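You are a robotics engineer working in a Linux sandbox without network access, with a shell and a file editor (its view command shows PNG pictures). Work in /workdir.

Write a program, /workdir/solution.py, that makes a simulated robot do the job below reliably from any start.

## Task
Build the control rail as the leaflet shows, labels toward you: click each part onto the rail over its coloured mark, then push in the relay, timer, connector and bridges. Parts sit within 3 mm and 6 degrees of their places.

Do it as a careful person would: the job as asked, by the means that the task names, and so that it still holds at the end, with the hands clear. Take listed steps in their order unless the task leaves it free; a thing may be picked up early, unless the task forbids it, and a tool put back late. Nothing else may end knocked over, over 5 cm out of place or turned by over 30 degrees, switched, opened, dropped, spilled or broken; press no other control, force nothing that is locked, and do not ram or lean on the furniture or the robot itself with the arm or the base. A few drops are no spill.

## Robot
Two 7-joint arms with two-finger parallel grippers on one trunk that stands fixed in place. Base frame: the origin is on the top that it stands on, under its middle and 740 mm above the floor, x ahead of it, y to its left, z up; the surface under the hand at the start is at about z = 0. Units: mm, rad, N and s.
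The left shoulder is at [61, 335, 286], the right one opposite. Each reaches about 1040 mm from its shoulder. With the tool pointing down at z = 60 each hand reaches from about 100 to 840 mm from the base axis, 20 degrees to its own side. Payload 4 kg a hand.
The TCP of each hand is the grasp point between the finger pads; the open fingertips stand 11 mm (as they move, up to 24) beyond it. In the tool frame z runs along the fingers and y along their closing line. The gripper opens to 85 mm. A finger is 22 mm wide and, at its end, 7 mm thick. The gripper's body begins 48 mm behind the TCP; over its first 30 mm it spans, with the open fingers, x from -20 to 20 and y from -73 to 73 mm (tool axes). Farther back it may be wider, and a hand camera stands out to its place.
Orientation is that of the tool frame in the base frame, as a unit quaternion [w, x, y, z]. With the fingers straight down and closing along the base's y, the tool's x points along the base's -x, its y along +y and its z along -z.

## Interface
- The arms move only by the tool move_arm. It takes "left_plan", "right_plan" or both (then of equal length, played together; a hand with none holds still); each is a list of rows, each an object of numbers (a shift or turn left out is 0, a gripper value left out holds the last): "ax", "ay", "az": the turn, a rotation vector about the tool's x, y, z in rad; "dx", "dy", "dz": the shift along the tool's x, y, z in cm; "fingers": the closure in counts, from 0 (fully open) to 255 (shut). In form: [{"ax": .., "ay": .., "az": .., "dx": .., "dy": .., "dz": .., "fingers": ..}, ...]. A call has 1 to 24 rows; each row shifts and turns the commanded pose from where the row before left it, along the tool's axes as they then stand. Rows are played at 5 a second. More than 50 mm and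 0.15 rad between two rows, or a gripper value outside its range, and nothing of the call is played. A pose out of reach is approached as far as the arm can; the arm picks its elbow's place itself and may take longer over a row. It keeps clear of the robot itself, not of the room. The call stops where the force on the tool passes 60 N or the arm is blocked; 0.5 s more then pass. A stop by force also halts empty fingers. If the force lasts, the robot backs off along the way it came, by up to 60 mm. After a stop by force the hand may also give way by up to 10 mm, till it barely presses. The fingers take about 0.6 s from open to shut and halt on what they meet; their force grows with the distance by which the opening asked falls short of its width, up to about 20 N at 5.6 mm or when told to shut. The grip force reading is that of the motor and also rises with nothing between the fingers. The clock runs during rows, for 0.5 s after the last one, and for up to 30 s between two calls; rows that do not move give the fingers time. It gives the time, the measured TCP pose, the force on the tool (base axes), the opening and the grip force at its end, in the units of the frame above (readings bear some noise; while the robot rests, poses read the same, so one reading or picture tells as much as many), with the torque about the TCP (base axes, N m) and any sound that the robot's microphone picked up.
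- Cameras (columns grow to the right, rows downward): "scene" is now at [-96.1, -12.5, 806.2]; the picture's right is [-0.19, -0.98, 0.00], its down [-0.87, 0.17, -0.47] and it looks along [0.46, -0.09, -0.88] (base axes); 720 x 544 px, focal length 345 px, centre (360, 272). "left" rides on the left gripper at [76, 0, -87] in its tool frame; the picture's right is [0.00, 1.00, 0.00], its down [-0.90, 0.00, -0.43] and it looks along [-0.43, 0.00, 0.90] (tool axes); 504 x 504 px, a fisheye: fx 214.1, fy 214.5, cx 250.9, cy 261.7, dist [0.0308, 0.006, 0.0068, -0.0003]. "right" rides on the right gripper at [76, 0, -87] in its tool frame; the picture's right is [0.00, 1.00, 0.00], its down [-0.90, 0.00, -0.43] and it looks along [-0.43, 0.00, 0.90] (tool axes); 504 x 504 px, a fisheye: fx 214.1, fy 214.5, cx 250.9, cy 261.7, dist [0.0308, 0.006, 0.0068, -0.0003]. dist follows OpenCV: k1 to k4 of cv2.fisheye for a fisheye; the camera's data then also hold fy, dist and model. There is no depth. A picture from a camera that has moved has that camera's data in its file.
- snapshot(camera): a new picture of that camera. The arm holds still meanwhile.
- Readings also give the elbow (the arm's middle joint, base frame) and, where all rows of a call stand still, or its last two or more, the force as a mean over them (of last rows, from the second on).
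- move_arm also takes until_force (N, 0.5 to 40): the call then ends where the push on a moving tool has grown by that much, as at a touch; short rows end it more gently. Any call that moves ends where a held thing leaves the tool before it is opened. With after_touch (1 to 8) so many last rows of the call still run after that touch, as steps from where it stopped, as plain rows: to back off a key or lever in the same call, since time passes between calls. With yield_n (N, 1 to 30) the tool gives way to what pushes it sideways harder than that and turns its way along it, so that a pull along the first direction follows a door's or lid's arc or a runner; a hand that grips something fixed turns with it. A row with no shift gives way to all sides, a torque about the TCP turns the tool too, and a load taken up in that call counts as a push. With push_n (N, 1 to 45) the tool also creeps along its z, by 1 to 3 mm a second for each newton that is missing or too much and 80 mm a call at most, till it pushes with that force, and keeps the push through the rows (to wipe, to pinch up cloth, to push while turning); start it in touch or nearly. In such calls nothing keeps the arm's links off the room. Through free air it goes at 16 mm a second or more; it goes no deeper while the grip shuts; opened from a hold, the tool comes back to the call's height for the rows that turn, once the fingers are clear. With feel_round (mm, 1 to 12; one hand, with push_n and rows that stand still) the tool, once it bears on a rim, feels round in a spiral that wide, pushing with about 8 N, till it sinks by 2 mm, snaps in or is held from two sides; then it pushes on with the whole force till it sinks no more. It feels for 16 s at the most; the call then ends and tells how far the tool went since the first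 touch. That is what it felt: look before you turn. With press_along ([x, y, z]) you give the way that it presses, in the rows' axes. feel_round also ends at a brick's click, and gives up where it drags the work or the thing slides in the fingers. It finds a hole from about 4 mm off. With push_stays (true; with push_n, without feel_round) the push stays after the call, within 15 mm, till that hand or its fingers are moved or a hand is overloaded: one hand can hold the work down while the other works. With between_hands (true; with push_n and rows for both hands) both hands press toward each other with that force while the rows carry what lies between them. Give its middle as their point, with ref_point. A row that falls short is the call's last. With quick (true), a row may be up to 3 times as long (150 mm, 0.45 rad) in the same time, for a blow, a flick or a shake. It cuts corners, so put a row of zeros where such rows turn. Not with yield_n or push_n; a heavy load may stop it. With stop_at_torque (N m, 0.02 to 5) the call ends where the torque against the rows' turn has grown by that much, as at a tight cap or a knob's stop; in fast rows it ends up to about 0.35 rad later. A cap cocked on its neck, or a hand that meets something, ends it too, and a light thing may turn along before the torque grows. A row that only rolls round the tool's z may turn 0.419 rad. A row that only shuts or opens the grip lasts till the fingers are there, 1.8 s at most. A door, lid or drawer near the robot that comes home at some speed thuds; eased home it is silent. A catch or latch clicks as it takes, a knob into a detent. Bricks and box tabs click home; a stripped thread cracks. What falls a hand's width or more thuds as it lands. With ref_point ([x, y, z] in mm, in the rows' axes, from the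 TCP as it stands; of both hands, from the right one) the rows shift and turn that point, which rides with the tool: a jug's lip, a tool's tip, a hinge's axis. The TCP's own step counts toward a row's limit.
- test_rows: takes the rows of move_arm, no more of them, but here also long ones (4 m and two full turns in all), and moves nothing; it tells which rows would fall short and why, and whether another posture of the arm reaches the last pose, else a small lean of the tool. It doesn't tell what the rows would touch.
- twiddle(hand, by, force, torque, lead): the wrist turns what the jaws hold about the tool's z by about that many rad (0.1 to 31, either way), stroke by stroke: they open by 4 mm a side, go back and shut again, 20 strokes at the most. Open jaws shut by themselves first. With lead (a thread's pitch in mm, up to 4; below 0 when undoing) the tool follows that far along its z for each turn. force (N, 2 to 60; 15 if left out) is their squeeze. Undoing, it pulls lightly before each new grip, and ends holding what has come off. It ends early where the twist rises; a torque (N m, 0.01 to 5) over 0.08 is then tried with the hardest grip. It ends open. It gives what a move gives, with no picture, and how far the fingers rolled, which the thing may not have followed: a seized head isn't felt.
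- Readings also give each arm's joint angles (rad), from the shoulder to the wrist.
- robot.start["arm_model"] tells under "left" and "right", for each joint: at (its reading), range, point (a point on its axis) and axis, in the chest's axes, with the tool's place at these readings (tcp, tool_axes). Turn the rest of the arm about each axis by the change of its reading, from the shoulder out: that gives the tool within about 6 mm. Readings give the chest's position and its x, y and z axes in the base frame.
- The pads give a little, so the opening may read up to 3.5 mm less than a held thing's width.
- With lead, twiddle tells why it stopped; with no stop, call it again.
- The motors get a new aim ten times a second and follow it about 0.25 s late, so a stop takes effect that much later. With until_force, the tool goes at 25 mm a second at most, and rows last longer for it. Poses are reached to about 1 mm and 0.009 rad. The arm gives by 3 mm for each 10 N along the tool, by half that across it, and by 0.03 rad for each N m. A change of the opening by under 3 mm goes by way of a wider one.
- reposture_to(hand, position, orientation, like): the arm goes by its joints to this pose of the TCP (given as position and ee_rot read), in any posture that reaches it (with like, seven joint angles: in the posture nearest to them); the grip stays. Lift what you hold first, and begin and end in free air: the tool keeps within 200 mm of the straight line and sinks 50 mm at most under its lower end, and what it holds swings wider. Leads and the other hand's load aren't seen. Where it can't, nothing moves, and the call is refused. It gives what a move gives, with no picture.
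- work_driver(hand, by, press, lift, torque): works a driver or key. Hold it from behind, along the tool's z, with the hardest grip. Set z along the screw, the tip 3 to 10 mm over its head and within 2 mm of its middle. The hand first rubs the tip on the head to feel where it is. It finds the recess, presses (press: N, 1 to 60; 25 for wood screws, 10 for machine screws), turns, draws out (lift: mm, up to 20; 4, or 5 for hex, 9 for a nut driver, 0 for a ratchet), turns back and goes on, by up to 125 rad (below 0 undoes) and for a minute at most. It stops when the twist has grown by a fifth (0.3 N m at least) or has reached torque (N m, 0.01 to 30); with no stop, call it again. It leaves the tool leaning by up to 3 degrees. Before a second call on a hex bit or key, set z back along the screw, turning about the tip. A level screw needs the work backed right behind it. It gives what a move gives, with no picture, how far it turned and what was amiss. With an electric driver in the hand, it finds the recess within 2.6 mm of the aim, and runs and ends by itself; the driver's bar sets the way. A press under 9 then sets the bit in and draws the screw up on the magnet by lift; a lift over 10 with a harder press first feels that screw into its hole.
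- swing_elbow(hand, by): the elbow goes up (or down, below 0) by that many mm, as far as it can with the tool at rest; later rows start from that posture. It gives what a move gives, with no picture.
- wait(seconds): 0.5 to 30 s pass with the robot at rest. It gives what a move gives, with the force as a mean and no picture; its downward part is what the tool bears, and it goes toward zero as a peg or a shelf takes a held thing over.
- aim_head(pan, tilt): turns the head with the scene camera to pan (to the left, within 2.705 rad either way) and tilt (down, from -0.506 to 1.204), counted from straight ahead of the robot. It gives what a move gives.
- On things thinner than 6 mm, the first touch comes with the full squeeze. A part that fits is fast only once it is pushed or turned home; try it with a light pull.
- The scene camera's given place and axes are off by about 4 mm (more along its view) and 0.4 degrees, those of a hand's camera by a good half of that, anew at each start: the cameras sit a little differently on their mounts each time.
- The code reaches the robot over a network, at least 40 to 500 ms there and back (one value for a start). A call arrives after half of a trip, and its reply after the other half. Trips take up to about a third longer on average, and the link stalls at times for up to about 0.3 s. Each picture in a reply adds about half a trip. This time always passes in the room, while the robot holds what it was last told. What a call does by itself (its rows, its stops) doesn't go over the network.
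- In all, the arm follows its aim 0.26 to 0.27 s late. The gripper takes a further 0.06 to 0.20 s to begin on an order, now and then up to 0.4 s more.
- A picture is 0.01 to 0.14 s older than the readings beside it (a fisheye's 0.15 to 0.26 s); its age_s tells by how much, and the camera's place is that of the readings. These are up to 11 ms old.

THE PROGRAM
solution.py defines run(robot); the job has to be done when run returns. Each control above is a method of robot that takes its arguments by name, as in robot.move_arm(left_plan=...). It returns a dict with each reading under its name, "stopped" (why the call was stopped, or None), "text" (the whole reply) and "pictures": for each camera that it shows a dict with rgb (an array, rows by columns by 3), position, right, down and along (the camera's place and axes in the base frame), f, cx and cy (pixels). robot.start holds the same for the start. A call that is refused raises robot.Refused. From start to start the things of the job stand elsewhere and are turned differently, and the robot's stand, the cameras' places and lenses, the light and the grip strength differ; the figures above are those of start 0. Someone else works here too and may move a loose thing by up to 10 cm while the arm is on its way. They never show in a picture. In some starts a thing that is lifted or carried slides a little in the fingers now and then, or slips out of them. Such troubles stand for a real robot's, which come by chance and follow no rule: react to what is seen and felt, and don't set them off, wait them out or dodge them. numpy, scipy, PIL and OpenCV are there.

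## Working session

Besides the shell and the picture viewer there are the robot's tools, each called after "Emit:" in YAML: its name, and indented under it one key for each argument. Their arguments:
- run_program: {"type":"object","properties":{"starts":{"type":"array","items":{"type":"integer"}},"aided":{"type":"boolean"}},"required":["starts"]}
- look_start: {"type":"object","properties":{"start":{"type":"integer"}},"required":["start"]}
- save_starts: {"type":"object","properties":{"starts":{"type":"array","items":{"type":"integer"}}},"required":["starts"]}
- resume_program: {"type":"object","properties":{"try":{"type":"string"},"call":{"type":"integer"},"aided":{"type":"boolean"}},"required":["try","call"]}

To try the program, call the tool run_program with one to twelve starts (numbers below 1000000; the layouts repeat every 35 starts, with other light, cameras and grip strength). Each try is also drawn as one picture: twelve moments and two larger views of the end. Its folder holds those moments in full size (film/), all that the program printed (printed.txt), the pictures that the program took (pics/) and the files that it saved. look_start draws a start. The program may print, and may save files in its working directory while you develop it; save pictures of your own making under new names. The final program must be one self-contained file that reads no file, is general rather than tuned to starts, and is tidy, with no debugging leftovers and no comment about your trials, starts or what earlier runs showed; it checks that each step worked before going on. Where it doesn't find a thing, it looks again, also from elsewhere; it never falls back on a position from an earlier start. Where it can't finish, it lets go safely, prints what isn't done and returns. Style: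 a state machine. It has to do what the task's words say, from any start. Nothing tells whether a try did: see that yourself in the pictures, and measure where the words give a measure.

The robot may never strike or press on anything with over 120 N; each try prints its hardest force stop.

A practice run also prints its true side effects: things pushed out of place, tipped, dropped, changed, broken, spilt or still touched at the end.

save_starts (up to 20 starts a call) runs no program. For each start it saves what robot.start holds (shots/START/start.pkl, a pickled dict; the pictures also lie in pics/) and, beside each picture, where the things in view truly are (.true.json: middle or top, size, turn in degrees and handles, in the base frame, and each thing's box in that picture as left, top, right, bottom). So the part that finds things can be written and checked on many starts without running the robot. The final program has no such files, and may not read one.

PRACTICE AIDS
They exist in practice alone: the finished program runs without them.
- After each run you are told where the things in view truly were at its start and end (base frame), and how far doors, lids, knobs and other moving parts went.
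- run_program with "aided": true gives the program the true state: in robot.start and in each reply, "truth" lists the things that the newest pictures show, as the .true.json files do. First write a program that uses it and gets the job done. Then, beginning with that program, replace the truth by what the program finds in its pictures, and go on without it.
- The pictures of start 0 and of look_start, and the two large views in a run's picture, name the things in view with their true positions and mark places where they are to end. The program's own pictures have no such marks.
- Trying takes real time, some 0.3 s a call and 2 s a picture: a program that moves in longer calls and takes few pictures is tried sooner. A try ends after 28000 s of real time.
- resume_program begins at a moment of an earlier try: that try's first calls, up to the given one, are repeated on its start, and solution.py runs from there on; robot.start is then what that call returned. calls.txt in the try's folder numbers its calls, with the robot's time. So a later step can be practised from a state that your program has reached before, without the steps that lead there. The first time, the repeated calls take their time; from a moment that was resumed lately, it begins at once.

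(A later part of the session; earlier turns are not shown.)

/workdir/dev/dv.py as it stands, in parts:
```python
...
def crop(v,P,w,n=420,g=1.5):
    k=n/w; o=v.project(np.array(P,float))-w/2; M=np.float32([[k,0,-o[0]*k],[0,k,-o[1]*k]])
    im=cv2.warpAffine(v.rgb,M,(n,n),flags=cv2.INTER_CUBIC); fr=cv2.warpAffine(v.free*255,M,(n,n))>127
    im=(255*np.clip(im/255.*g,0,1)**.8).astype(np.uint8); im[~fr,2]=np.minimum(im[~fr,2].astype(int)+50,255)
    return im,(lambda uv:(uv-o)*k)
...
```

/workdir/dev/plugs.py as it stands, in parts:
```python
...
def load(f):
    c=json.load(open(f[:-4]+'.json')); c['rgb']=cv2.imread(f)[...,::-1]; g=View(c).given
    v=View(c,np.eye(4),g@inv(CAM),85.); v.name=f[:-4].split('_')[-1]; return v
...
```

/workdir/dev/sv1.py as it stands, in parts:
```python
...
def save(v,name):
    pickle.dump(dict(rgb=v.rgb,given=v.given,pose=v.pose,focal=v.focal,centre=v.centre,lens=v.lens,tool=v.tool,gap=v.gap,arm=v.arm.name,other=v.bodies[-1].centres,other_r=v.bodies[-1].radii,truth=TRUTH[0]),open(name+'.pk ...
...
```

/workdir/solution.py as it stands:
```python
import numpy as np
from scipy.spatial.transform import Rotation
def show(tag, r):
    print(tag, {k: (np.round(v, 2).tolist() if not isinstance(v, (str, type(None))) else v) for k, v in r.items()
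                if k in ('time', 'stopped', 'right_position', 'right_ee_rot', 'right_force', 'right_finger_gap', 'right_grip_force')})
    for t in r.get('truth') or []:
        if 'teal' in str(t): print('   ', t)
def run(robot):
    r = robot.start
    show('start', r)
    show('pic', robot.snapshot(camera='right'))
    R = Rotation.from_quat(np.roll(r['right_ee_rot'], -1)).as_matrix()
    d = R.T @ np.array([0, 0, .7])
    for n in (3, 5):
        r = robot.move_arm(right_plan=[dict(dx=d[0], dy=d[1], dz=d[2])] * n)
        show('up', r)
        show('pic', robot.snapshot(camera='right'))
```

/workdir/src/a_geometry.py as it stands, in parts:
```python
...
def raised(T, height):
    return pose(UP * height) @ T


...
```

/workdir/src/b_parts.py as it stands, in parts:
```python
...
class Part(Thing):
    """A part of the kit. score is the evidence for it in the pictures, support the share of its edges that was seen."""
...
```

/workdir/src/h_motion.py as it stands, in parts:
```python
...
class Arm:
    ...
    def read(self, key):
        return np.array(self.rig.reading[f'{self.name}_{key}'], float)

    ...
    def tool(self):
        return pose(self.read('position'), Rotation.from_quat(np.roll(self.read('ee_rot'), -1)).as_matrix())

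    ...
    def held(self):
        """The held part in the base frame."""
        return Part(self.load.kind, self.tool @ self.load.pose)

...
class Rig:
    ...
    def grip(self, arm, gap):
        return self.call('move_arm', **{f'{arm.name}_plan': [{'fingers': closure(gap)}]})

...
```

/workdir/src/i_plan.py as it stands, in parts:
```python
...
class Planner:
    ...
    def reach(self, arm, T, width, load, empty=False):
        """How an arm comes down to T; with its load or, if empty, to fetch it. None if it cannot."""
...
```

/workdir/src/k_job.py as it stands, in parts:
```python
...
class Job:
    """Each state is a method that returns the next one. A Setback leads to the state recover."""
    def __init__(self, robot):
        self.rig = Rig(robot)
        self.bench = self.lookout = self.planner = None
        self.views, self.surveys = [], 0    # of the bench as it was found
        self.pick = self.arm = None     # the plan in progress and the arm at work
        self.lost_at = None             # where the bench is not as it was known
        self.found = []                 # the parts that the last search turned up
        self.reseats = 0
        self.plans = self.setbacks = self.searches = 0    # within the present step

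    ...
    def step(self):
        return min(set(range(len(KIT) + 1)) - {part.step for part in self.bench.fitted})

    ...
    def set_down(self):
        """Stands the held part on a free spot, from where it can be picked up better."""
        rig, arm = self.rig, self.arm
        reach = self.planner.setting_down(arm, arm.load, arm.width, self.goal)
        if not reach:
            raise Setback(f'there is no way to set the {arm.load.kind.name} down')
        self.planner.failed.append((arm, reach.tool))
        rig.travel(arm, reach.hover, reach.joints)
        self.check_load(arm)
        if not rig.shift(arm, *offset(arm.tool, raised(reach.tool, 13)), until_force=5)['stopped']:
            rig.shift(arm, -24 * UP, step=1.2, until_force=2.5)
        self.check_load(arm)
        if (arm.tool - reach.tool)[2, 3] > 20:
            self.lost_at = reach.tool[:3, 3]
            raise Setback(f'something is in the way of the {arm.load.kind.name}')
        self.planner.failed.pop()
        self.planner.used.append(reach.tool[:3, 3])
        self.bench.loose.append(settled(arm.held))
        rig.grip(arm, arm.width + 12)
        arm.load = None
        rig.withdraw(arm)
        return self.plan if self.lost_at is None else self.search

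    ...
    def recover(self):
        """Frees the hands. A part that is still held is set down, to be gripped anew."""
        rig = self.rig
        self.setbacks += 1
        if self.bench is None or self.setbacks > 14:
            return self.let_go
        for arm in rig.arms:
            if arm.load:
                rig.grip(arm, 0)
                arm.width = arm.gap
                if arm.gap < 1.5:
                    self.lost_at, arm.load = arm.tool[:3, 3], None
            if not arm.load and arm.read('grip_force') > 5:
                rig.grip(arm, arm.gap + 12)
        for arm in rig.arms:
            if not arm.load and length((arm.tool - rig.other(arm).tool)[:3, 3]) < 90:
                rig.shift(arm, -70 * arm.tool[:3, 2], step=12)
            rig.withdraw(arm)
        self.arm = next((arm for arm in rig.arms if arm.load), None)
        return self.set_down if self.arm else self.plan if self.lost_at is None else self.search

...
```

Emit:
resume_program:
  try: "040_start3519"
  call: 186
  aided: true

```text
start 3519: the program ran to its end; ended at 301 s after 5 calls; force stops 0; side effects: none; picture: runs/042_start3519/film.png
truly, at the start (base frame, mm): red bridge middle [197.0, -138.0, 5.0], turned 145.0 degrees; red bridge middle [215.0, -76.0, 5.0], turned -93.0 degrees; blue bridge middle [92.0, 170.0, 5.0], turned -127.0 degrees; power supply middle [479.0, -428.0, 28.0], turned 114.0 degrees; circuit breaker middle [464.0, -500.0, 32.0], turned -18.0 degrees; black relay socket middle [385.0, -450.0, 18.0], turned -90.0 degrees; teal timer socket middle [148.0, -307.0, 14.0], turned -154.0 degrees; grey rail terminal middle [456.0, 251.0, 23.0], turned -97.0 degrees; grey rail terminal middle [55.0, 99.0, 23.0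], turned -138.0 degrees; grey rail terminal middle [145.0, 68.0, 23.0], turned -34.0 degrees; grey rail terminal middle [358.0, 331.0, 23.0], turned 59.0 degrees; blue rail terminal middle [134.0, -62.0, 23.0], turned 6.0 degrees; blue rail terminal middle [322.0, 190.0, 27.0], turned -90.0 degrees; green rail terminal middle [491.0, 133.0, 23.0], turned -14.0 degrees; green rail terminal middle [437.0, -62.0, 23.0], turned 127.0 degrees; end stop middle [168.0, -50.0, 19.0], turned -5.0 degrees
truly, at the end (base frame, mm): red bridge middle [197.0, -138.0, 5.0], turned 145.0 degrees; red bridge middle [215.0, -76.0, 5.0], turned -93.0 degrees; blue bridge middle [92.0, 170.0, 5.0], turned -127.0 degrees; power supply middle [310.0, -88.0, 42.0], turned -90.0 degrees; circuit breaker middle [310.0, -118.0, 45.0], turned -90.0 degrees; black relay socket middle [310.0, -138.0, 29.0], turned -90.0 degrees; teal timer socket middle [167.0, -304.0, 11.0], turned 105.0 degrees; grey rail terminal middle [456.0, 251.0, 23.0], turned -97.0 degrees; grey rail terminal middle [55.0, 99.0, 23.0], turned -138.0 degrees; grey rail terminal middle [145.0, 68.0, 23.0], turned -34.0 degrees; grey rail terminal middle [358.0, 331.0, 23.0], turned 59.0 degrees; blue rail terminal middle [134.0, -62.0, 23.0], turned 6.0 degrees; blue rail terminal middle [322.0, 190.0, 27.0], turned -90.0 degrees; green rail terminal middle [491.0, 133.0, 23.0], turned -14.0 degrees; green rail terminal middle [437.0, -62.0, 23.0], turned 127.0 degrees; end stop middle [168.0, -50.0, 19.0], turned -5.0 degrees
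start {'stopped': None, 'time': 296.7, 'right_position': [156.2, -303.7, 23.6], 'right_ee_rot': [-0.38, -0.21, 0.9, -0.09], 'right_force': [0.0, 0.1, -0.3], 'right_finger_gap': 56.1, 'right_grip_force': 22.6}
    {'name': 'teal timer socket', 'centre': [148.0, -308.0, 14.0], 'size': [22.0, 56.0, 28.0], 'yaw': -154.0, 'tilt': 0, 'foot_top_z': [0.0, 28.0]}
pic {'stopped': None}
    {'name': 'teal timer socket', 'centre': [148.0, -308.0, 14.0], 'size': [22.0, 56.0, 28.0], 'yaw': -154.0, 'tilt': 0, 'foot_top_z': [0.0, 28.0]}
up {'stopped': None, 'time': 298.1, 'right_position': [156.7, -303.2, 45.0], 'right_ee_rot': [-0.38, -0.21, 0.9, -0.09], 'right_force': [0.5, 0.0, -0.4], 'right_finger_gap': 56.1, 'right_grip_force': 22.6}
    {'name': 'teal timer socket', 'centre': [149.0, -307.0, 35.0], 'size': [22.0, 56.0, 28.0], 'yaw': -154.0, 'tilt': 0, 'foot_top_z': [21.0, 49.0]}
pic {'stopped': None}
    {'name': 'teal timer socket', 'centre': [149.0, -307.0, 35.0], 'size': [22.0, 56.0, 28.0], 'yaw': -154.0, 'tilt': 0, 'foot_top_z': [21.0, 49.0]}
up {'stopped': 'stopped in row 5 (right hand): the held thing left the tool; the commanded pose is now the measured one', 'time': 300.4, 'right_position': [156.1, -302.8, 80.3], 'right_ee_rot': [-0.37, -0.21, 0.9, -0.09], 'right_force': [0.5, 0.6, -0.6], 'right_finger_gap': 0.0, 'right_grip_force': 18.1}
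    {'name': 'teal timer socket', 'centre': [167.0, -304.0, 11.0], 'size': [22.0, 56.0, 28.0], 'yaw': 105.0, 'tilt': 90, 'foot_top_z': [0.0, 22.0]}
pic {'stopped': None}
    {'name': 'teal timer socket', 'centre': [167.0, -304.0, 11.0], 'size': [22.0, 56.0, 28.0], 'yaw': 105.0, 'tilt': 90, 'foot_top_z': [0.0, 22.0]}
```

```bash
cd /workdir && cp final_v2.py solution.py && python - <<'EOF'
from PIL import Image
import glob
fs=sorted(glob.glob('runs/040_start3519/film/*.png'))
W=Image.new('RGB',(1500,1000))
for k,(f,c) in enumerate([(fs[8],(385,150)),(fs[9],(345,150)),(fs[10],(510,195))]):
    im=Image.open(f).crop((c[0]-45,c[1]-45,c[0]+45,c[1]+45)).resize((500,500),Image.LANCZOS)
    W.paste(im,(k*500,0))
for k,f in enumerate(sorted(glob.glob('runs/042_start3519/pics/*right.png'))[-3:]):
    W.paste(Image.open(f),(k*500,500))
W.save('v/a.png')
EOF
for d in runs/040_start35* runs/035_start*; do echo "== $d $(tail -1 $d/calls.txt)"; sed -e 's/\[.*\]//' $d/printed.txt | uniq -c | grep -v 'is built' | cut -c1-130; done
```

```text
== runs/040_start3511 917 1425.9 s move_arm
== runs/040_start3512 1173 1953.0 s move_arm
      1 Setback: the left hand was stopped on its way up: stopped in row 3 (left hand): the held thing left the tool; the commande
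      1 Setback: the left arm was stopped: stopped (left hand): the held thing left the tool; the commanded pose is now the measur
      1 Setback: the black socket is not where it was.
      1 Setback: the grey terminal has slipped from the grip.
      1 Setback: the grey terminal has slid in the hand.
      1 Setback: the right arm was stopped: stopped (right hand): the held thing left the tool; the commanded pose is now the meas
      1 Setback: the timer has slipped from the grip.
      1 Setback: the fingers closed to 0 mm on the red bridge.
== runs/040_start3513 1011 1726.9 s move_arm
      1 Setback: the left hand was stopped on its way up: stopped in row 5 (left hand): the held thing left the tool; the commande
      1 Setback: the power supply has slid in the hand.
      1 Setback: the right arm finds no way to .
      1 Setback: the relay has slid in the hand.
      1 Setback: the fingers closed to 0 mm on the red bridge.
== runs/040_start3514 1069 1699.6 s move_arm
      1 Setback: the left arm was stopped: stopped (left hand): the held thing left the tool; the commanded pose is now the measur
      1 Setback: the grey terminal is not where it was.
      1 Setback: the end stop has slid in the hand.
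      1 Setback: the left arm was stopped: stopped (left hand): the held thing left the tool; the commanded pose is now the measur
      1 Setback: the board has moved.
== runs/040_start3515 892 1335.7 s move_arm
== runs/040_start3516 900 1434.7 s move_arm
      1 Setback: the relay has slid in the hand.
      1 Setback: the fingers closed to 0 mm on the red bridge.
== runs/040_start3517 929 1474.5 s move_arm
      1 Setback: the grey terminal has slid in the hand.
      1 Setback: the blue bridge has slipped from the grip.
== runs/040_start3518 990 1561.5 s move_arm
      6 Setback: the left arm finds no way to .
      1 Setback: the timer has slid in the hand.
      1 Setback: the fingers closed to 0 mm on the red bridge.
== runs/040_start3519 279 534.8 s move_arm
     15 Setback: something is in the way of the teal socket.
      1 Not done: not fitted: teal socket, grey terminal, grey terminal, grey terminal, grey terminal, blue terminal, blue termina
== runs/040_start3520 964 1413.1 s move_arm
      1 Setback: the relay has slid in the hand.
      1 Setback: the right arm was stopped: stopped (right hand): the held thing left the tool; the commanded pose is now the meas
      1 Setback: the right hand was stopped on its way up: stopped in row 5 (right hand): the held thing left the tool; the comman
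== runs/040_start3521 1175 1780.1 s move_arm
      1 Setback: the fingers closed to 0 mm on the black socket.
      1 Setback: the left arm finds no way to .
      2 Setback: the green terminal has slid in the hand.
      1 Setback: the left hand was stopped on its way up: stopped in row 5 (left hand): the held thing left the tool; the commande
      1 Setback: the right arm was stopped: stopped (right hand): the held thing left the tool; the commanded pose is now the meas
      1 Setback: the left hand did not get to : stopped in row 3 (left hand): the force on the tool changed by as much as was aske
      1 Setback: the right arm was stopped: stopped (right hand): the held thing left the tool; the commanded pose is now the meas
== runs/040_start3522 1137 1870.9 s move_arm
      1 Setback: the right hand did not get to : stopped in row 1 (right hand): the held thing left the tool; the commanded pose i
      1 Setback: the power supply has slipped from the grip.
      1 Setback: the right arm finds no way to .
      3 Setback: something is in the way of the black socket.
      1 Setback: the right arm was stopped: stopped (right hand): the held thing left the tool; the commanded pose is now the meas
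      2 Setback: the grey terminal has slid in the hand.
      1 Setback: the fingers closed to 0 mm on the red bridge.
== runs/035_start1056 1100 1585.0 s move_arm
      1 Setback: the right arm was stopped: stopped (right hand): the held thing left the tool; the commanded pose is now the meas
      2 Setback: the black socket has slid in the hand.
      2 Setback: the grey terminal has slid in the hand.
      1 Setback: the right arm was stopped: stopped (right hand): the held thing left the tool; the commanded pose is now the meas
      1 Setback: the left arm was stopped: stopped (left hand): the held thing left the tool; the commanded pose is now the measur
== runs/035_start3500 1070 1647.1 s move_arm
      1 Setback: the right hand did not get to : stopped in row 1 (right hand): the held thing left the tool; the commanded pose i
      1 Setback: the power supply has slipped from the grip.
      1 Setback: the red bridge has slid in the hand.
== runs/035_start3501 986 1837.4 s move_arm
      1 Setback: the power supply is not where it was.
== runs/035_start3502 1007 1562.2 s move_arm
      1 Setback: the fingers closed to 0 mm on the red bridge.
== runs/035_start3503 951 1467.9 s move_arm
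      1 Setback: the grey terminal has slid in the hand.
== runs/035_start3504 931 1531.3 s move_arm
== runs/035_start3505 926 1739.7 s move_arm
== runs/035_start3506 931 1542.4 s move_arm
      1 Setback: the right hand did not get to : stopped in row 1 (right hand): the force on the tool changed by as much as was as
== runs/035_start3507 950 1617.7 s move_arm
      1 Setback: the blue terminal has slid in the hand.
      1 Setback: the timer has slid in the hand.
== runs/035_start3508 873 1289.8 s move_arm
      1 Setback: the green terminal has slid in the hand.
== runs/035_start3509 905 1553.9 s move_arm
== runs/035_start3510 1056 1793.3 s move_arm
      1 Setback: the grey terminal has slid in the hand.
      1 Setback: the left arm was stopped: stopped (left hand): the held thing left the tool; the commanded pose is now the measur
      1 Setback: the right hand was stopped on its way up: stopped in row 5 (right hand): the held thing left the tool; the comman
      1 Setback: the right arm was stopped: stopped (right hand): the held thing left the tool; the commanded pose is now the meas
```

View /workdir/v/a.png

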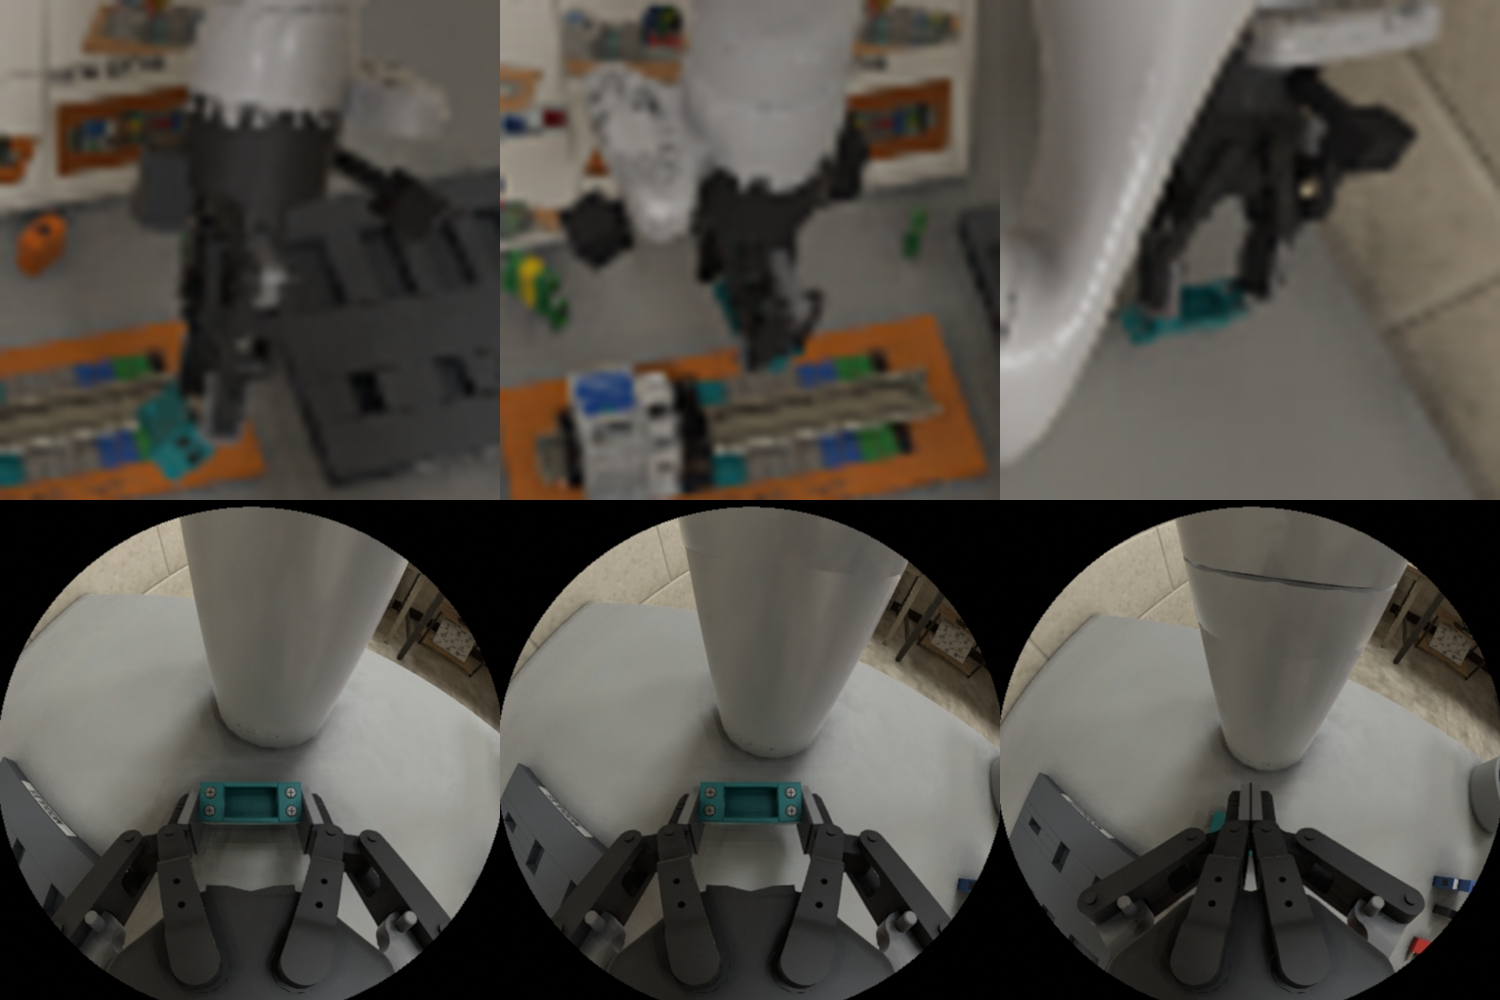

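```bash
cd /workdir && grep -h "finds no way" runs/0[2-4]*/printed.txt | wc -l; grep "finds no way" runs/03[0-9]*/printed.txt runs/040*/printed.txt runs/02[5-9]*/printed.txt | cut -c1-140; grep -n -i refus runs/040_start3518/calls.txt | head -60; cat dev/mk.sh; cat src/j_look.py
```

```text
30
runs/040_start3513/printed.txt:Setback: the right arm finds no way to [131. 284. 112.].
runs/040_start3518/printed.txt:Setback: the left arm finds no way to [ 198. -312.  110.].
runs/040_start3518/printed.txt:Setback: the left arm finds no way to [ 198. -312.  110.].
runs/040_start3518/printed.txt:Setback: the left arm finds no way to [ 196. -307.  110.].
runs/040_start3518/printed.txt:Setback: the left arm finds no way to [ 198. -312.  110.].
runs/040_start3518/printed.txt:Setback: the left arm finds no way to [ 196. -307.  110.].
runs/040_start3518/printed.txt:Setback: the left arm finds no way to [ 198. -312.  110.].
runs/040_start3521/printed.txt:Setback: the left arm finds no way to [ 186. -290.  110.].
runs/040_start3522/printed.txt:Setback: the right arm finds no way to [500. 140. 139.].
runs/025_start1044/printed.txt:Setback: the left arm finds no way to [ 164. -365.  110.].
runs/025_start1045/printed.txt:Setback: the right arm finds no way to [142. 291. 112.].
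runs/025_start1048/printed.txt:Setback: the right arm finds no way to [141. 294. 112.].
#!/bin/bash
# mk.sh [dev|final] [resume file]
cd /workdir
if [ "$1" = final ]; then cat src/[a-y]_*.py > solution.py; else cat src/[a-y]_*.py dev/shim.py $EXTRA > solution.py; fi
if [ -n "$2" ]; then sed -i "s#^RESUME=None#RESUME='$2'#" solution.py; fi
python -c "import ast;ast.parse(open('/workdir/solution.py').read())" && python -m pyflakes solution.py 2>/dev/null


# -------------------------------------------------------------------------------------- looking

class Lookout:
    """Takes the hands' cameras to where they are needed, and measures with them."""

    def __init__(self, rig, bench):
        self.rig, self.bench = rig, bench
        self.field = None    # a view with open fingers, to tell what a camera would see

    def look(self, arm):
        return self.bench.balance(self.rig.look(arm))

    def visit(self, arm, T):
        """The view from a tool pose, or None if the arm cannot get there."""
        try:
            if arm.gap < 80:
                self.rig.grip(arm, 85)
            self.rig.travel(arm, T)
            self.rig.rest(arm)
        except Setback:
            return None
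        return self.look(arm)

    def calibrate(self, arm, twist):
        """Finds how an arm's camera sits, by looking at the board from three sides. Gives the views, or none."""
        board, views = self.bench.board, []
        side = heading(board.middle - arm.shoulder) + twist
        for turn in (90, 180, 270)[::1 if arm.joints[6] * arm.signs[6] > 0 else -1]:
            poses = [facing_down(board.pose[:3, 3] + UP * 112, side + turn + more) @ pose((-back, 0, 0))
                     for more in (0, 25, -25, 50, -50) for back in (45, 10, -40)]
            tries = (self.visit(arm, T) for T in poses if self.rig.best_posture(arm, T, hand_balls(85), 20))
            views += itertools.islice(filter(None, itertools.islice(tries, 3)), 1)
        guesses = [T for T in map(find_board, views) if T is not None]
        if len(views) < 2 or not guesses:
            return []
        guess = pose(np.mean(guesses, 0)[:3, 3], Rotation.from_matrix(np.array(guesses)[:, :3, :3]).mean().as_matrix())
        mount, T, support = max((calibrate(views, start) for start in (guess, board.pose)), key=lambda found: found[2])
        if support < .68:
            return []
        arm.mount, board.pose, self.field = mount, T, views[0]
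        for view in views:
            view.pose = view.given @ mount
        return views

    def viewpoints(self, cells, height, wanted, shift):
        """Arms with tool poses from which each of the cells is seen often enough."""
        rig, field = self.rig, self.field
        camera = inv(field.tool) @ field.given
        blockers = rig.room[1:] + MAST + [arm.column for arm in rig.arms]
        lo, hi = cells.min(0) - 70 + shift, cells.max(0) + 100
        options = []
        for eye in grid(np.arange(lo[0], hi[0], 80), np.arange(lo[1], hi[1], 80), height - CAMERA[2]).reshape(-1, 3):
            near = np.flatnonzero(length(cells - eye) < 1.4 * eye[2])
            for body in blockers:
                near = near[~body.hides(eye, cells[near])]
            for arm, turn in itertools.product(rig.arms, (90, 180, 270)):
                T = facing_down(eye, heading(eye - arm.shoulder) + turn) @ pose(-CAMERA)
                if len(near) and 200 < length((T[:3, 3] - arm.shoulder)[:2]) < 680:
                    covered = near[sample(field.free, field.project(cells[near], T @ camera)) > 0]
                    worth = (1 if turn == 180 else .85) * (.7 if eye[1] * np.sign(arm.shoulder[1]) < -30 else 1)
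                    options.append((arm, T, covered, worth * (1.3 - .3 * length(cells[covered] - eye) / eye[2])))
        chosen, lacking = [], np.full(len(cells), wanted)
        while options:
            gains = [worth @ lacking[covered] for _, _, covered, worth in options]
            if max(gains) < 3:
                break
            arm, T, covered, _ = options.pop(int(np.argmax(gains)))
            if rig.best_posture(arm, T, hand_balls(85), 25):
                lacking[covered] = np.maximum(lacking[covered] - 1, 0)
                chosen.append((arm, T))
                options = [option for option in options if length((option[1] @ camera - T @ camera)[:3, 3]) > 50]
        return chosen

    def scan(self, place, radius, height, wanted=2, shift=0.):
        """Views of the table within a radius of a place."""
        cells = self.bench.cells[3::7, 3::7] if radius > 100 else self.bench.cells[::3, ::3]
        cells = cells[(length((cells - place)[..., :2]) < radius) & (cells[..., 0] > -95)]
        for body in self.rig.room + MAST + [arm.column for arm in self.rig.arms]:
            cells = cells[body.distance(cells) > 5]
        views, plan = [], self.viewpoints(cells, height, wanted, shift) if len(cells) else []
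        for arm in self.rig.arms[::-1]:
            poses = [T for other, T in plan if other is arm]
            while poses:
                ways = [abs(self.rig.best_posture(arm, T, hand_balls(85))[0] - arm.joints).max() for T in poses]
                views.append(self.visit(arm, poses.pop(int(np.argmin(ways)))))
        return list(filter(None, views))

    def find_load(self, arm, view):
        """The held part in the tool frame as a view shows it, which is only across the line of sight."""
        part, (x, y, z) = arm.held, arm.tool[:3, :3].T
        across = unit(np.cross(y, part.middle - view.eye))
        freedom = np.array([[*across, 0, 0, 0], [*y, 0, 0, 0], [0, 0, 0, *y]])
        turns = Rotation.from_rotvec(np.outer(np.radians(np.arange(-36, 37, 3)), y)).as_matrix() @ part.pose[:3, :3]
        (slid, _), = sweep_shape(part.shape, part.kind.paint, turns, part.middle, lattice(12, 1.)[:, :2] @ (x, z),
                                 [Patch(view, part.middle, 70)])
        finds = [fit(part.shape, T, [view], self.bench.fitted, freedom, (3, 2), .3) for T in (part.pose, slid)]
        T, support = finds[finds[1][1] > finds[0][1] + .08]
        seen = Part(part.kind, inv(arm.tool) @ T)
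        seen.support = support
        return seen
```

```bash
cd /workdir && cp -r src bak_src_0710 && python - <<'EOF'
p='src/k_job.py'
s=open(p).read()
def rep(a,b):
    global s
    assert s.count(a)==1,a
    s=s.replace(a,b)
rep("""        self.found = []                 # the parts that the last search turned up
""","""        self.found = []                 # the parts that the last search turned up
        self.snagged = None             # the held part that last touched down too early
""")
rep('''        """Stands the held part on a free spot, from where it can be picked up better."""
''','''        """Stands the held part on a free spot, from where it can be picked up better.

        A part that touches down too early at one spot has met something; at two, it hangs low in the grip."""
''')
rep("""        if (arm.tool - reach.tool)[2, 3] > 20:
            self.lost_at = reach.tool[:3, 3]
""","""        if (arm.tool - reach.tool)[2, 3] > 20 and arm.load is not self.snagged:
            self.lost_at, self.snagged = reach.tool[:3, 3], arm.load
""")
rep("self.setbacks > 14","self.setbacks > 18")
open(p,'w').write(s)
EOF
diff -r bak_src_0710 src; cat > dev/force_low.py <<'EOF'


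# Test hook: the first set-down believes the part 26 mm higher in the hand than it is; ends after that step.
_set_down, _plan, _state = Job.set_down, Job.plan, {}
def set_down(self):
    arm = self.arm
    if 'step' not in _state:
        _state['step'] = self.step
        arm.load = Part(arm.load.kind, inv(arm.tool) @ raised(arm.held.pose, 26))
        _reach = self.planner.setting_down
        def setting_down(arm_, load, width, goal):
            if load is not arm.load or 'done' in _state:
                return _reach(arm_, load, width, goal)
            true = Part(load.kind, _state['true'])
            r = _reach(arm_, true, width, goal)
            return r._replace(tool=raised(r.tool, -26))
        self.planner.setting_down = setting_down
        _state['true'] = inv(arm.tool) @ raised(arm.held.pose, -26)
        _state['load'] = arm.load
    print('set_down', arm.load.kind.name, self.rig.reading['time'])
    nxt = _set_down(self)
    _state['done'] = 1
    print('released; next', nxt.__name__, [t for t in self.rig.reading.get('truth') or [] if 'teal' in t['name']])
    return nxt
def plan(self):
    if 'step' in _state and self.step > _state['step']:
        return self.let_go
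    return _plan(self)
Job.set_down, Job.plan = set_down, plan
EOF
cat src/[a-y]_*.py dev/force_low.py > solution.py; python -c "import ast;ast.parse(open('/workdir/solution.py').read())"
```

```text
diff -r bak_src_0710/k_job.py src/k_job.py
26a27
>         self.snagged = None             # the held part that last touched down too early
217c218,220
<         """Stands the held part on a free spot, from where it can be picked up better."""
---
>         """Stands the held part on a free spot, from where it can be picked up better.
> 
>         A part that touches down too early at one spot has met something; at two, it hangs low in the grip."""
228,229c231,232
<         if (arm.tool - reach.tool)[2, 3] > 20:
<             self.lost_at = reach.tool[:3, 3]
---
>         if (arm.tool - reach.tool)[2, 3] > 20 and arm.load is not self.snagged:
>             self.lost_at, self.snagged = reach.tool[:3, 3], arm.load
386c389
<         if self.bench is None or self.setbacks > 14:
---
>         if self.bench is None or self.setbacks > 18:
```

Emit:
run_program:
  starts: [3519]
  aided: true

```text
start 3519: the program ran to its end; ended at 432 s after 264 calls; force stops 0; side effects: none; picture: runs/043_start3519/film.png
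truly, at the start (base frame, mm): red bridge middle [197.0, -138.0, 5.0], turned 145.0 degrees; red bridge middle [215.0, -76.0, 5.0], turned -93.0 degrees; blue bridge middle [92.0, 170.0, 5.0], turned -127.0 degrees; power supply middle [479.0, -428.0, 28.0], turned 114.0 degrees; circuit breaker middle [464.0, -500.0, 32.0], turned -18.0 degrees; black relay socket middle [385.0, -450.0, 18.0], turned -90.0 degrees; teal timer socket middle [148.0, -307.0, 14.0], turned -154.0 degrees; grey rail terminal middle [456.0, 251.0, 23.0], turned -97.0 degrees; grey rail terminal middle [55.0, 99.0, 23.0], turned -138.0 degrees; grey rail terminal middle [145.0, 68.0, 23.0], turned -34.0 degrees; grey rail terminal middle [358.0, 331.0, 23.0], turned 59.0 degrees; blue rail terminal middle [134.0, -62.0, 23.0], turned 6.0 degrees; blue rail terminal middle [322.0, 190.0, 27.0], turned -90.0 degrees; green rail terminal middle [491.0, 133.0, 23.0], turned -14.0 degrees; green rail terminal middle [437.0, -62.0, 23.0], turned 127.0 degrees; end stop middle [168.0, -50.0, 19.0], turned -5.0 degrees
truly, at the end (base frame, mm): red bridge middle [197.0, -138.0, 5.0], turned 145.0 degrees; red bridge middle [215.0, -76.0, 5.0], turned -93.0 degrees; blue bridge middle [92.0, 170.0, 5.0], turned -127.0 degrees; power supply middle [310.0, -88.0, 42.0], turned -90.0 degrees; circuit breaker middle [310.0, -118.0, 45.0], turned -90.0 degrees; black relay socket middle [310.0, -138.0, 28.0], turned -90.0 degrees; teal timer socket middle [310.0, -161.0, 28.0], turned -90.0 degrees; grey rail terminal middle [456.0, 251.0, 23.0], turned -97.0 degrees; grey rail terminal middle [55.0, 99.0, 23.0], turned -138.0 degrees; grey rail terminal middle [145.0, 68.0, 23.0], turned -34.0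 degrees; grey rail terminal middle [358.0, 331.0, 23.0], turned 59.0 degrees; blue rail terminal middle [134.0, -62.0, 23.0], turned 6.0 degrees; blue rail terminal middle [322.0, 190.0, 27.0], turned -90.0 degrees; green rail terminal middle [491.0, 133.0, 23.0], turned -14.0 degrees; green rail terminal middle [437.0, -62.0, 23.0], turned 127.0 degrees; end stop middle [168.0, -50.0, 19.0], turned -5.0 degrees
set_down teal socket 306.0
Setback: the right arm finds no way to [ 509. -536.  123.].
set_down teal socket 311.9
Setback: something is in the way of the teal socket.
set_down teal socket 340.0
released; next search [{'name': 'teal timer socket', 'centre': [170.0, 160.0, 14.0], 'size': [22.0, 56.0, 28.0], 'yaw': 180.0, 'tilt': 0, 'foot_top_z': [0.0, 28.0]}]
Not done: not fitted: grey terminal, grey terminal, grey terminal, grey terminal, blue terminal, blue terminal, green terminal, green terminal, end stop, relay, timer, connector, red bridge, red bridge, blue bridge.
```

```bash
cd /workdir && dev/mk.sh final; python dev/lint.py; cp solution.py final_v3.py; diff final_v2.py solution.py; wc -l solution.py; ls runs | grep -E "start35(2[3-9]|[3-9][0-9])"
```

```text
unused globals ['_']
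unused methods []
unread attributes set()
long []
1906a1907
>         self.snagged = None             # the held part that last touched down too early
2097c2098,2100
<         """Stands the held part on a free spot, from where it can be picked up better."""
---
>         """Stands the held part on a free spot, from where it can be picked up better.
> 
>         A part that touches down too early at one spot has met something; at two, it hangs low in the grip."""
2108,2109c2111,2112
<         if (arm.tool - reach.tool)[2, 3] > 20:
<             self.lost_at = reach.tool[:3, 3]
---
>         if (arm.tool - reach.tool)[2, 3] > 20 and arm.load is not self.snagged:
>             self.lost_at, self.snagged = reach.tool[:3, 3], arm.load
2266c2269
<         if self.bench is None or self.setbacks > 14:
---
>         if self.bench is None or self.setbacks > 18:
2311 solution.py
```

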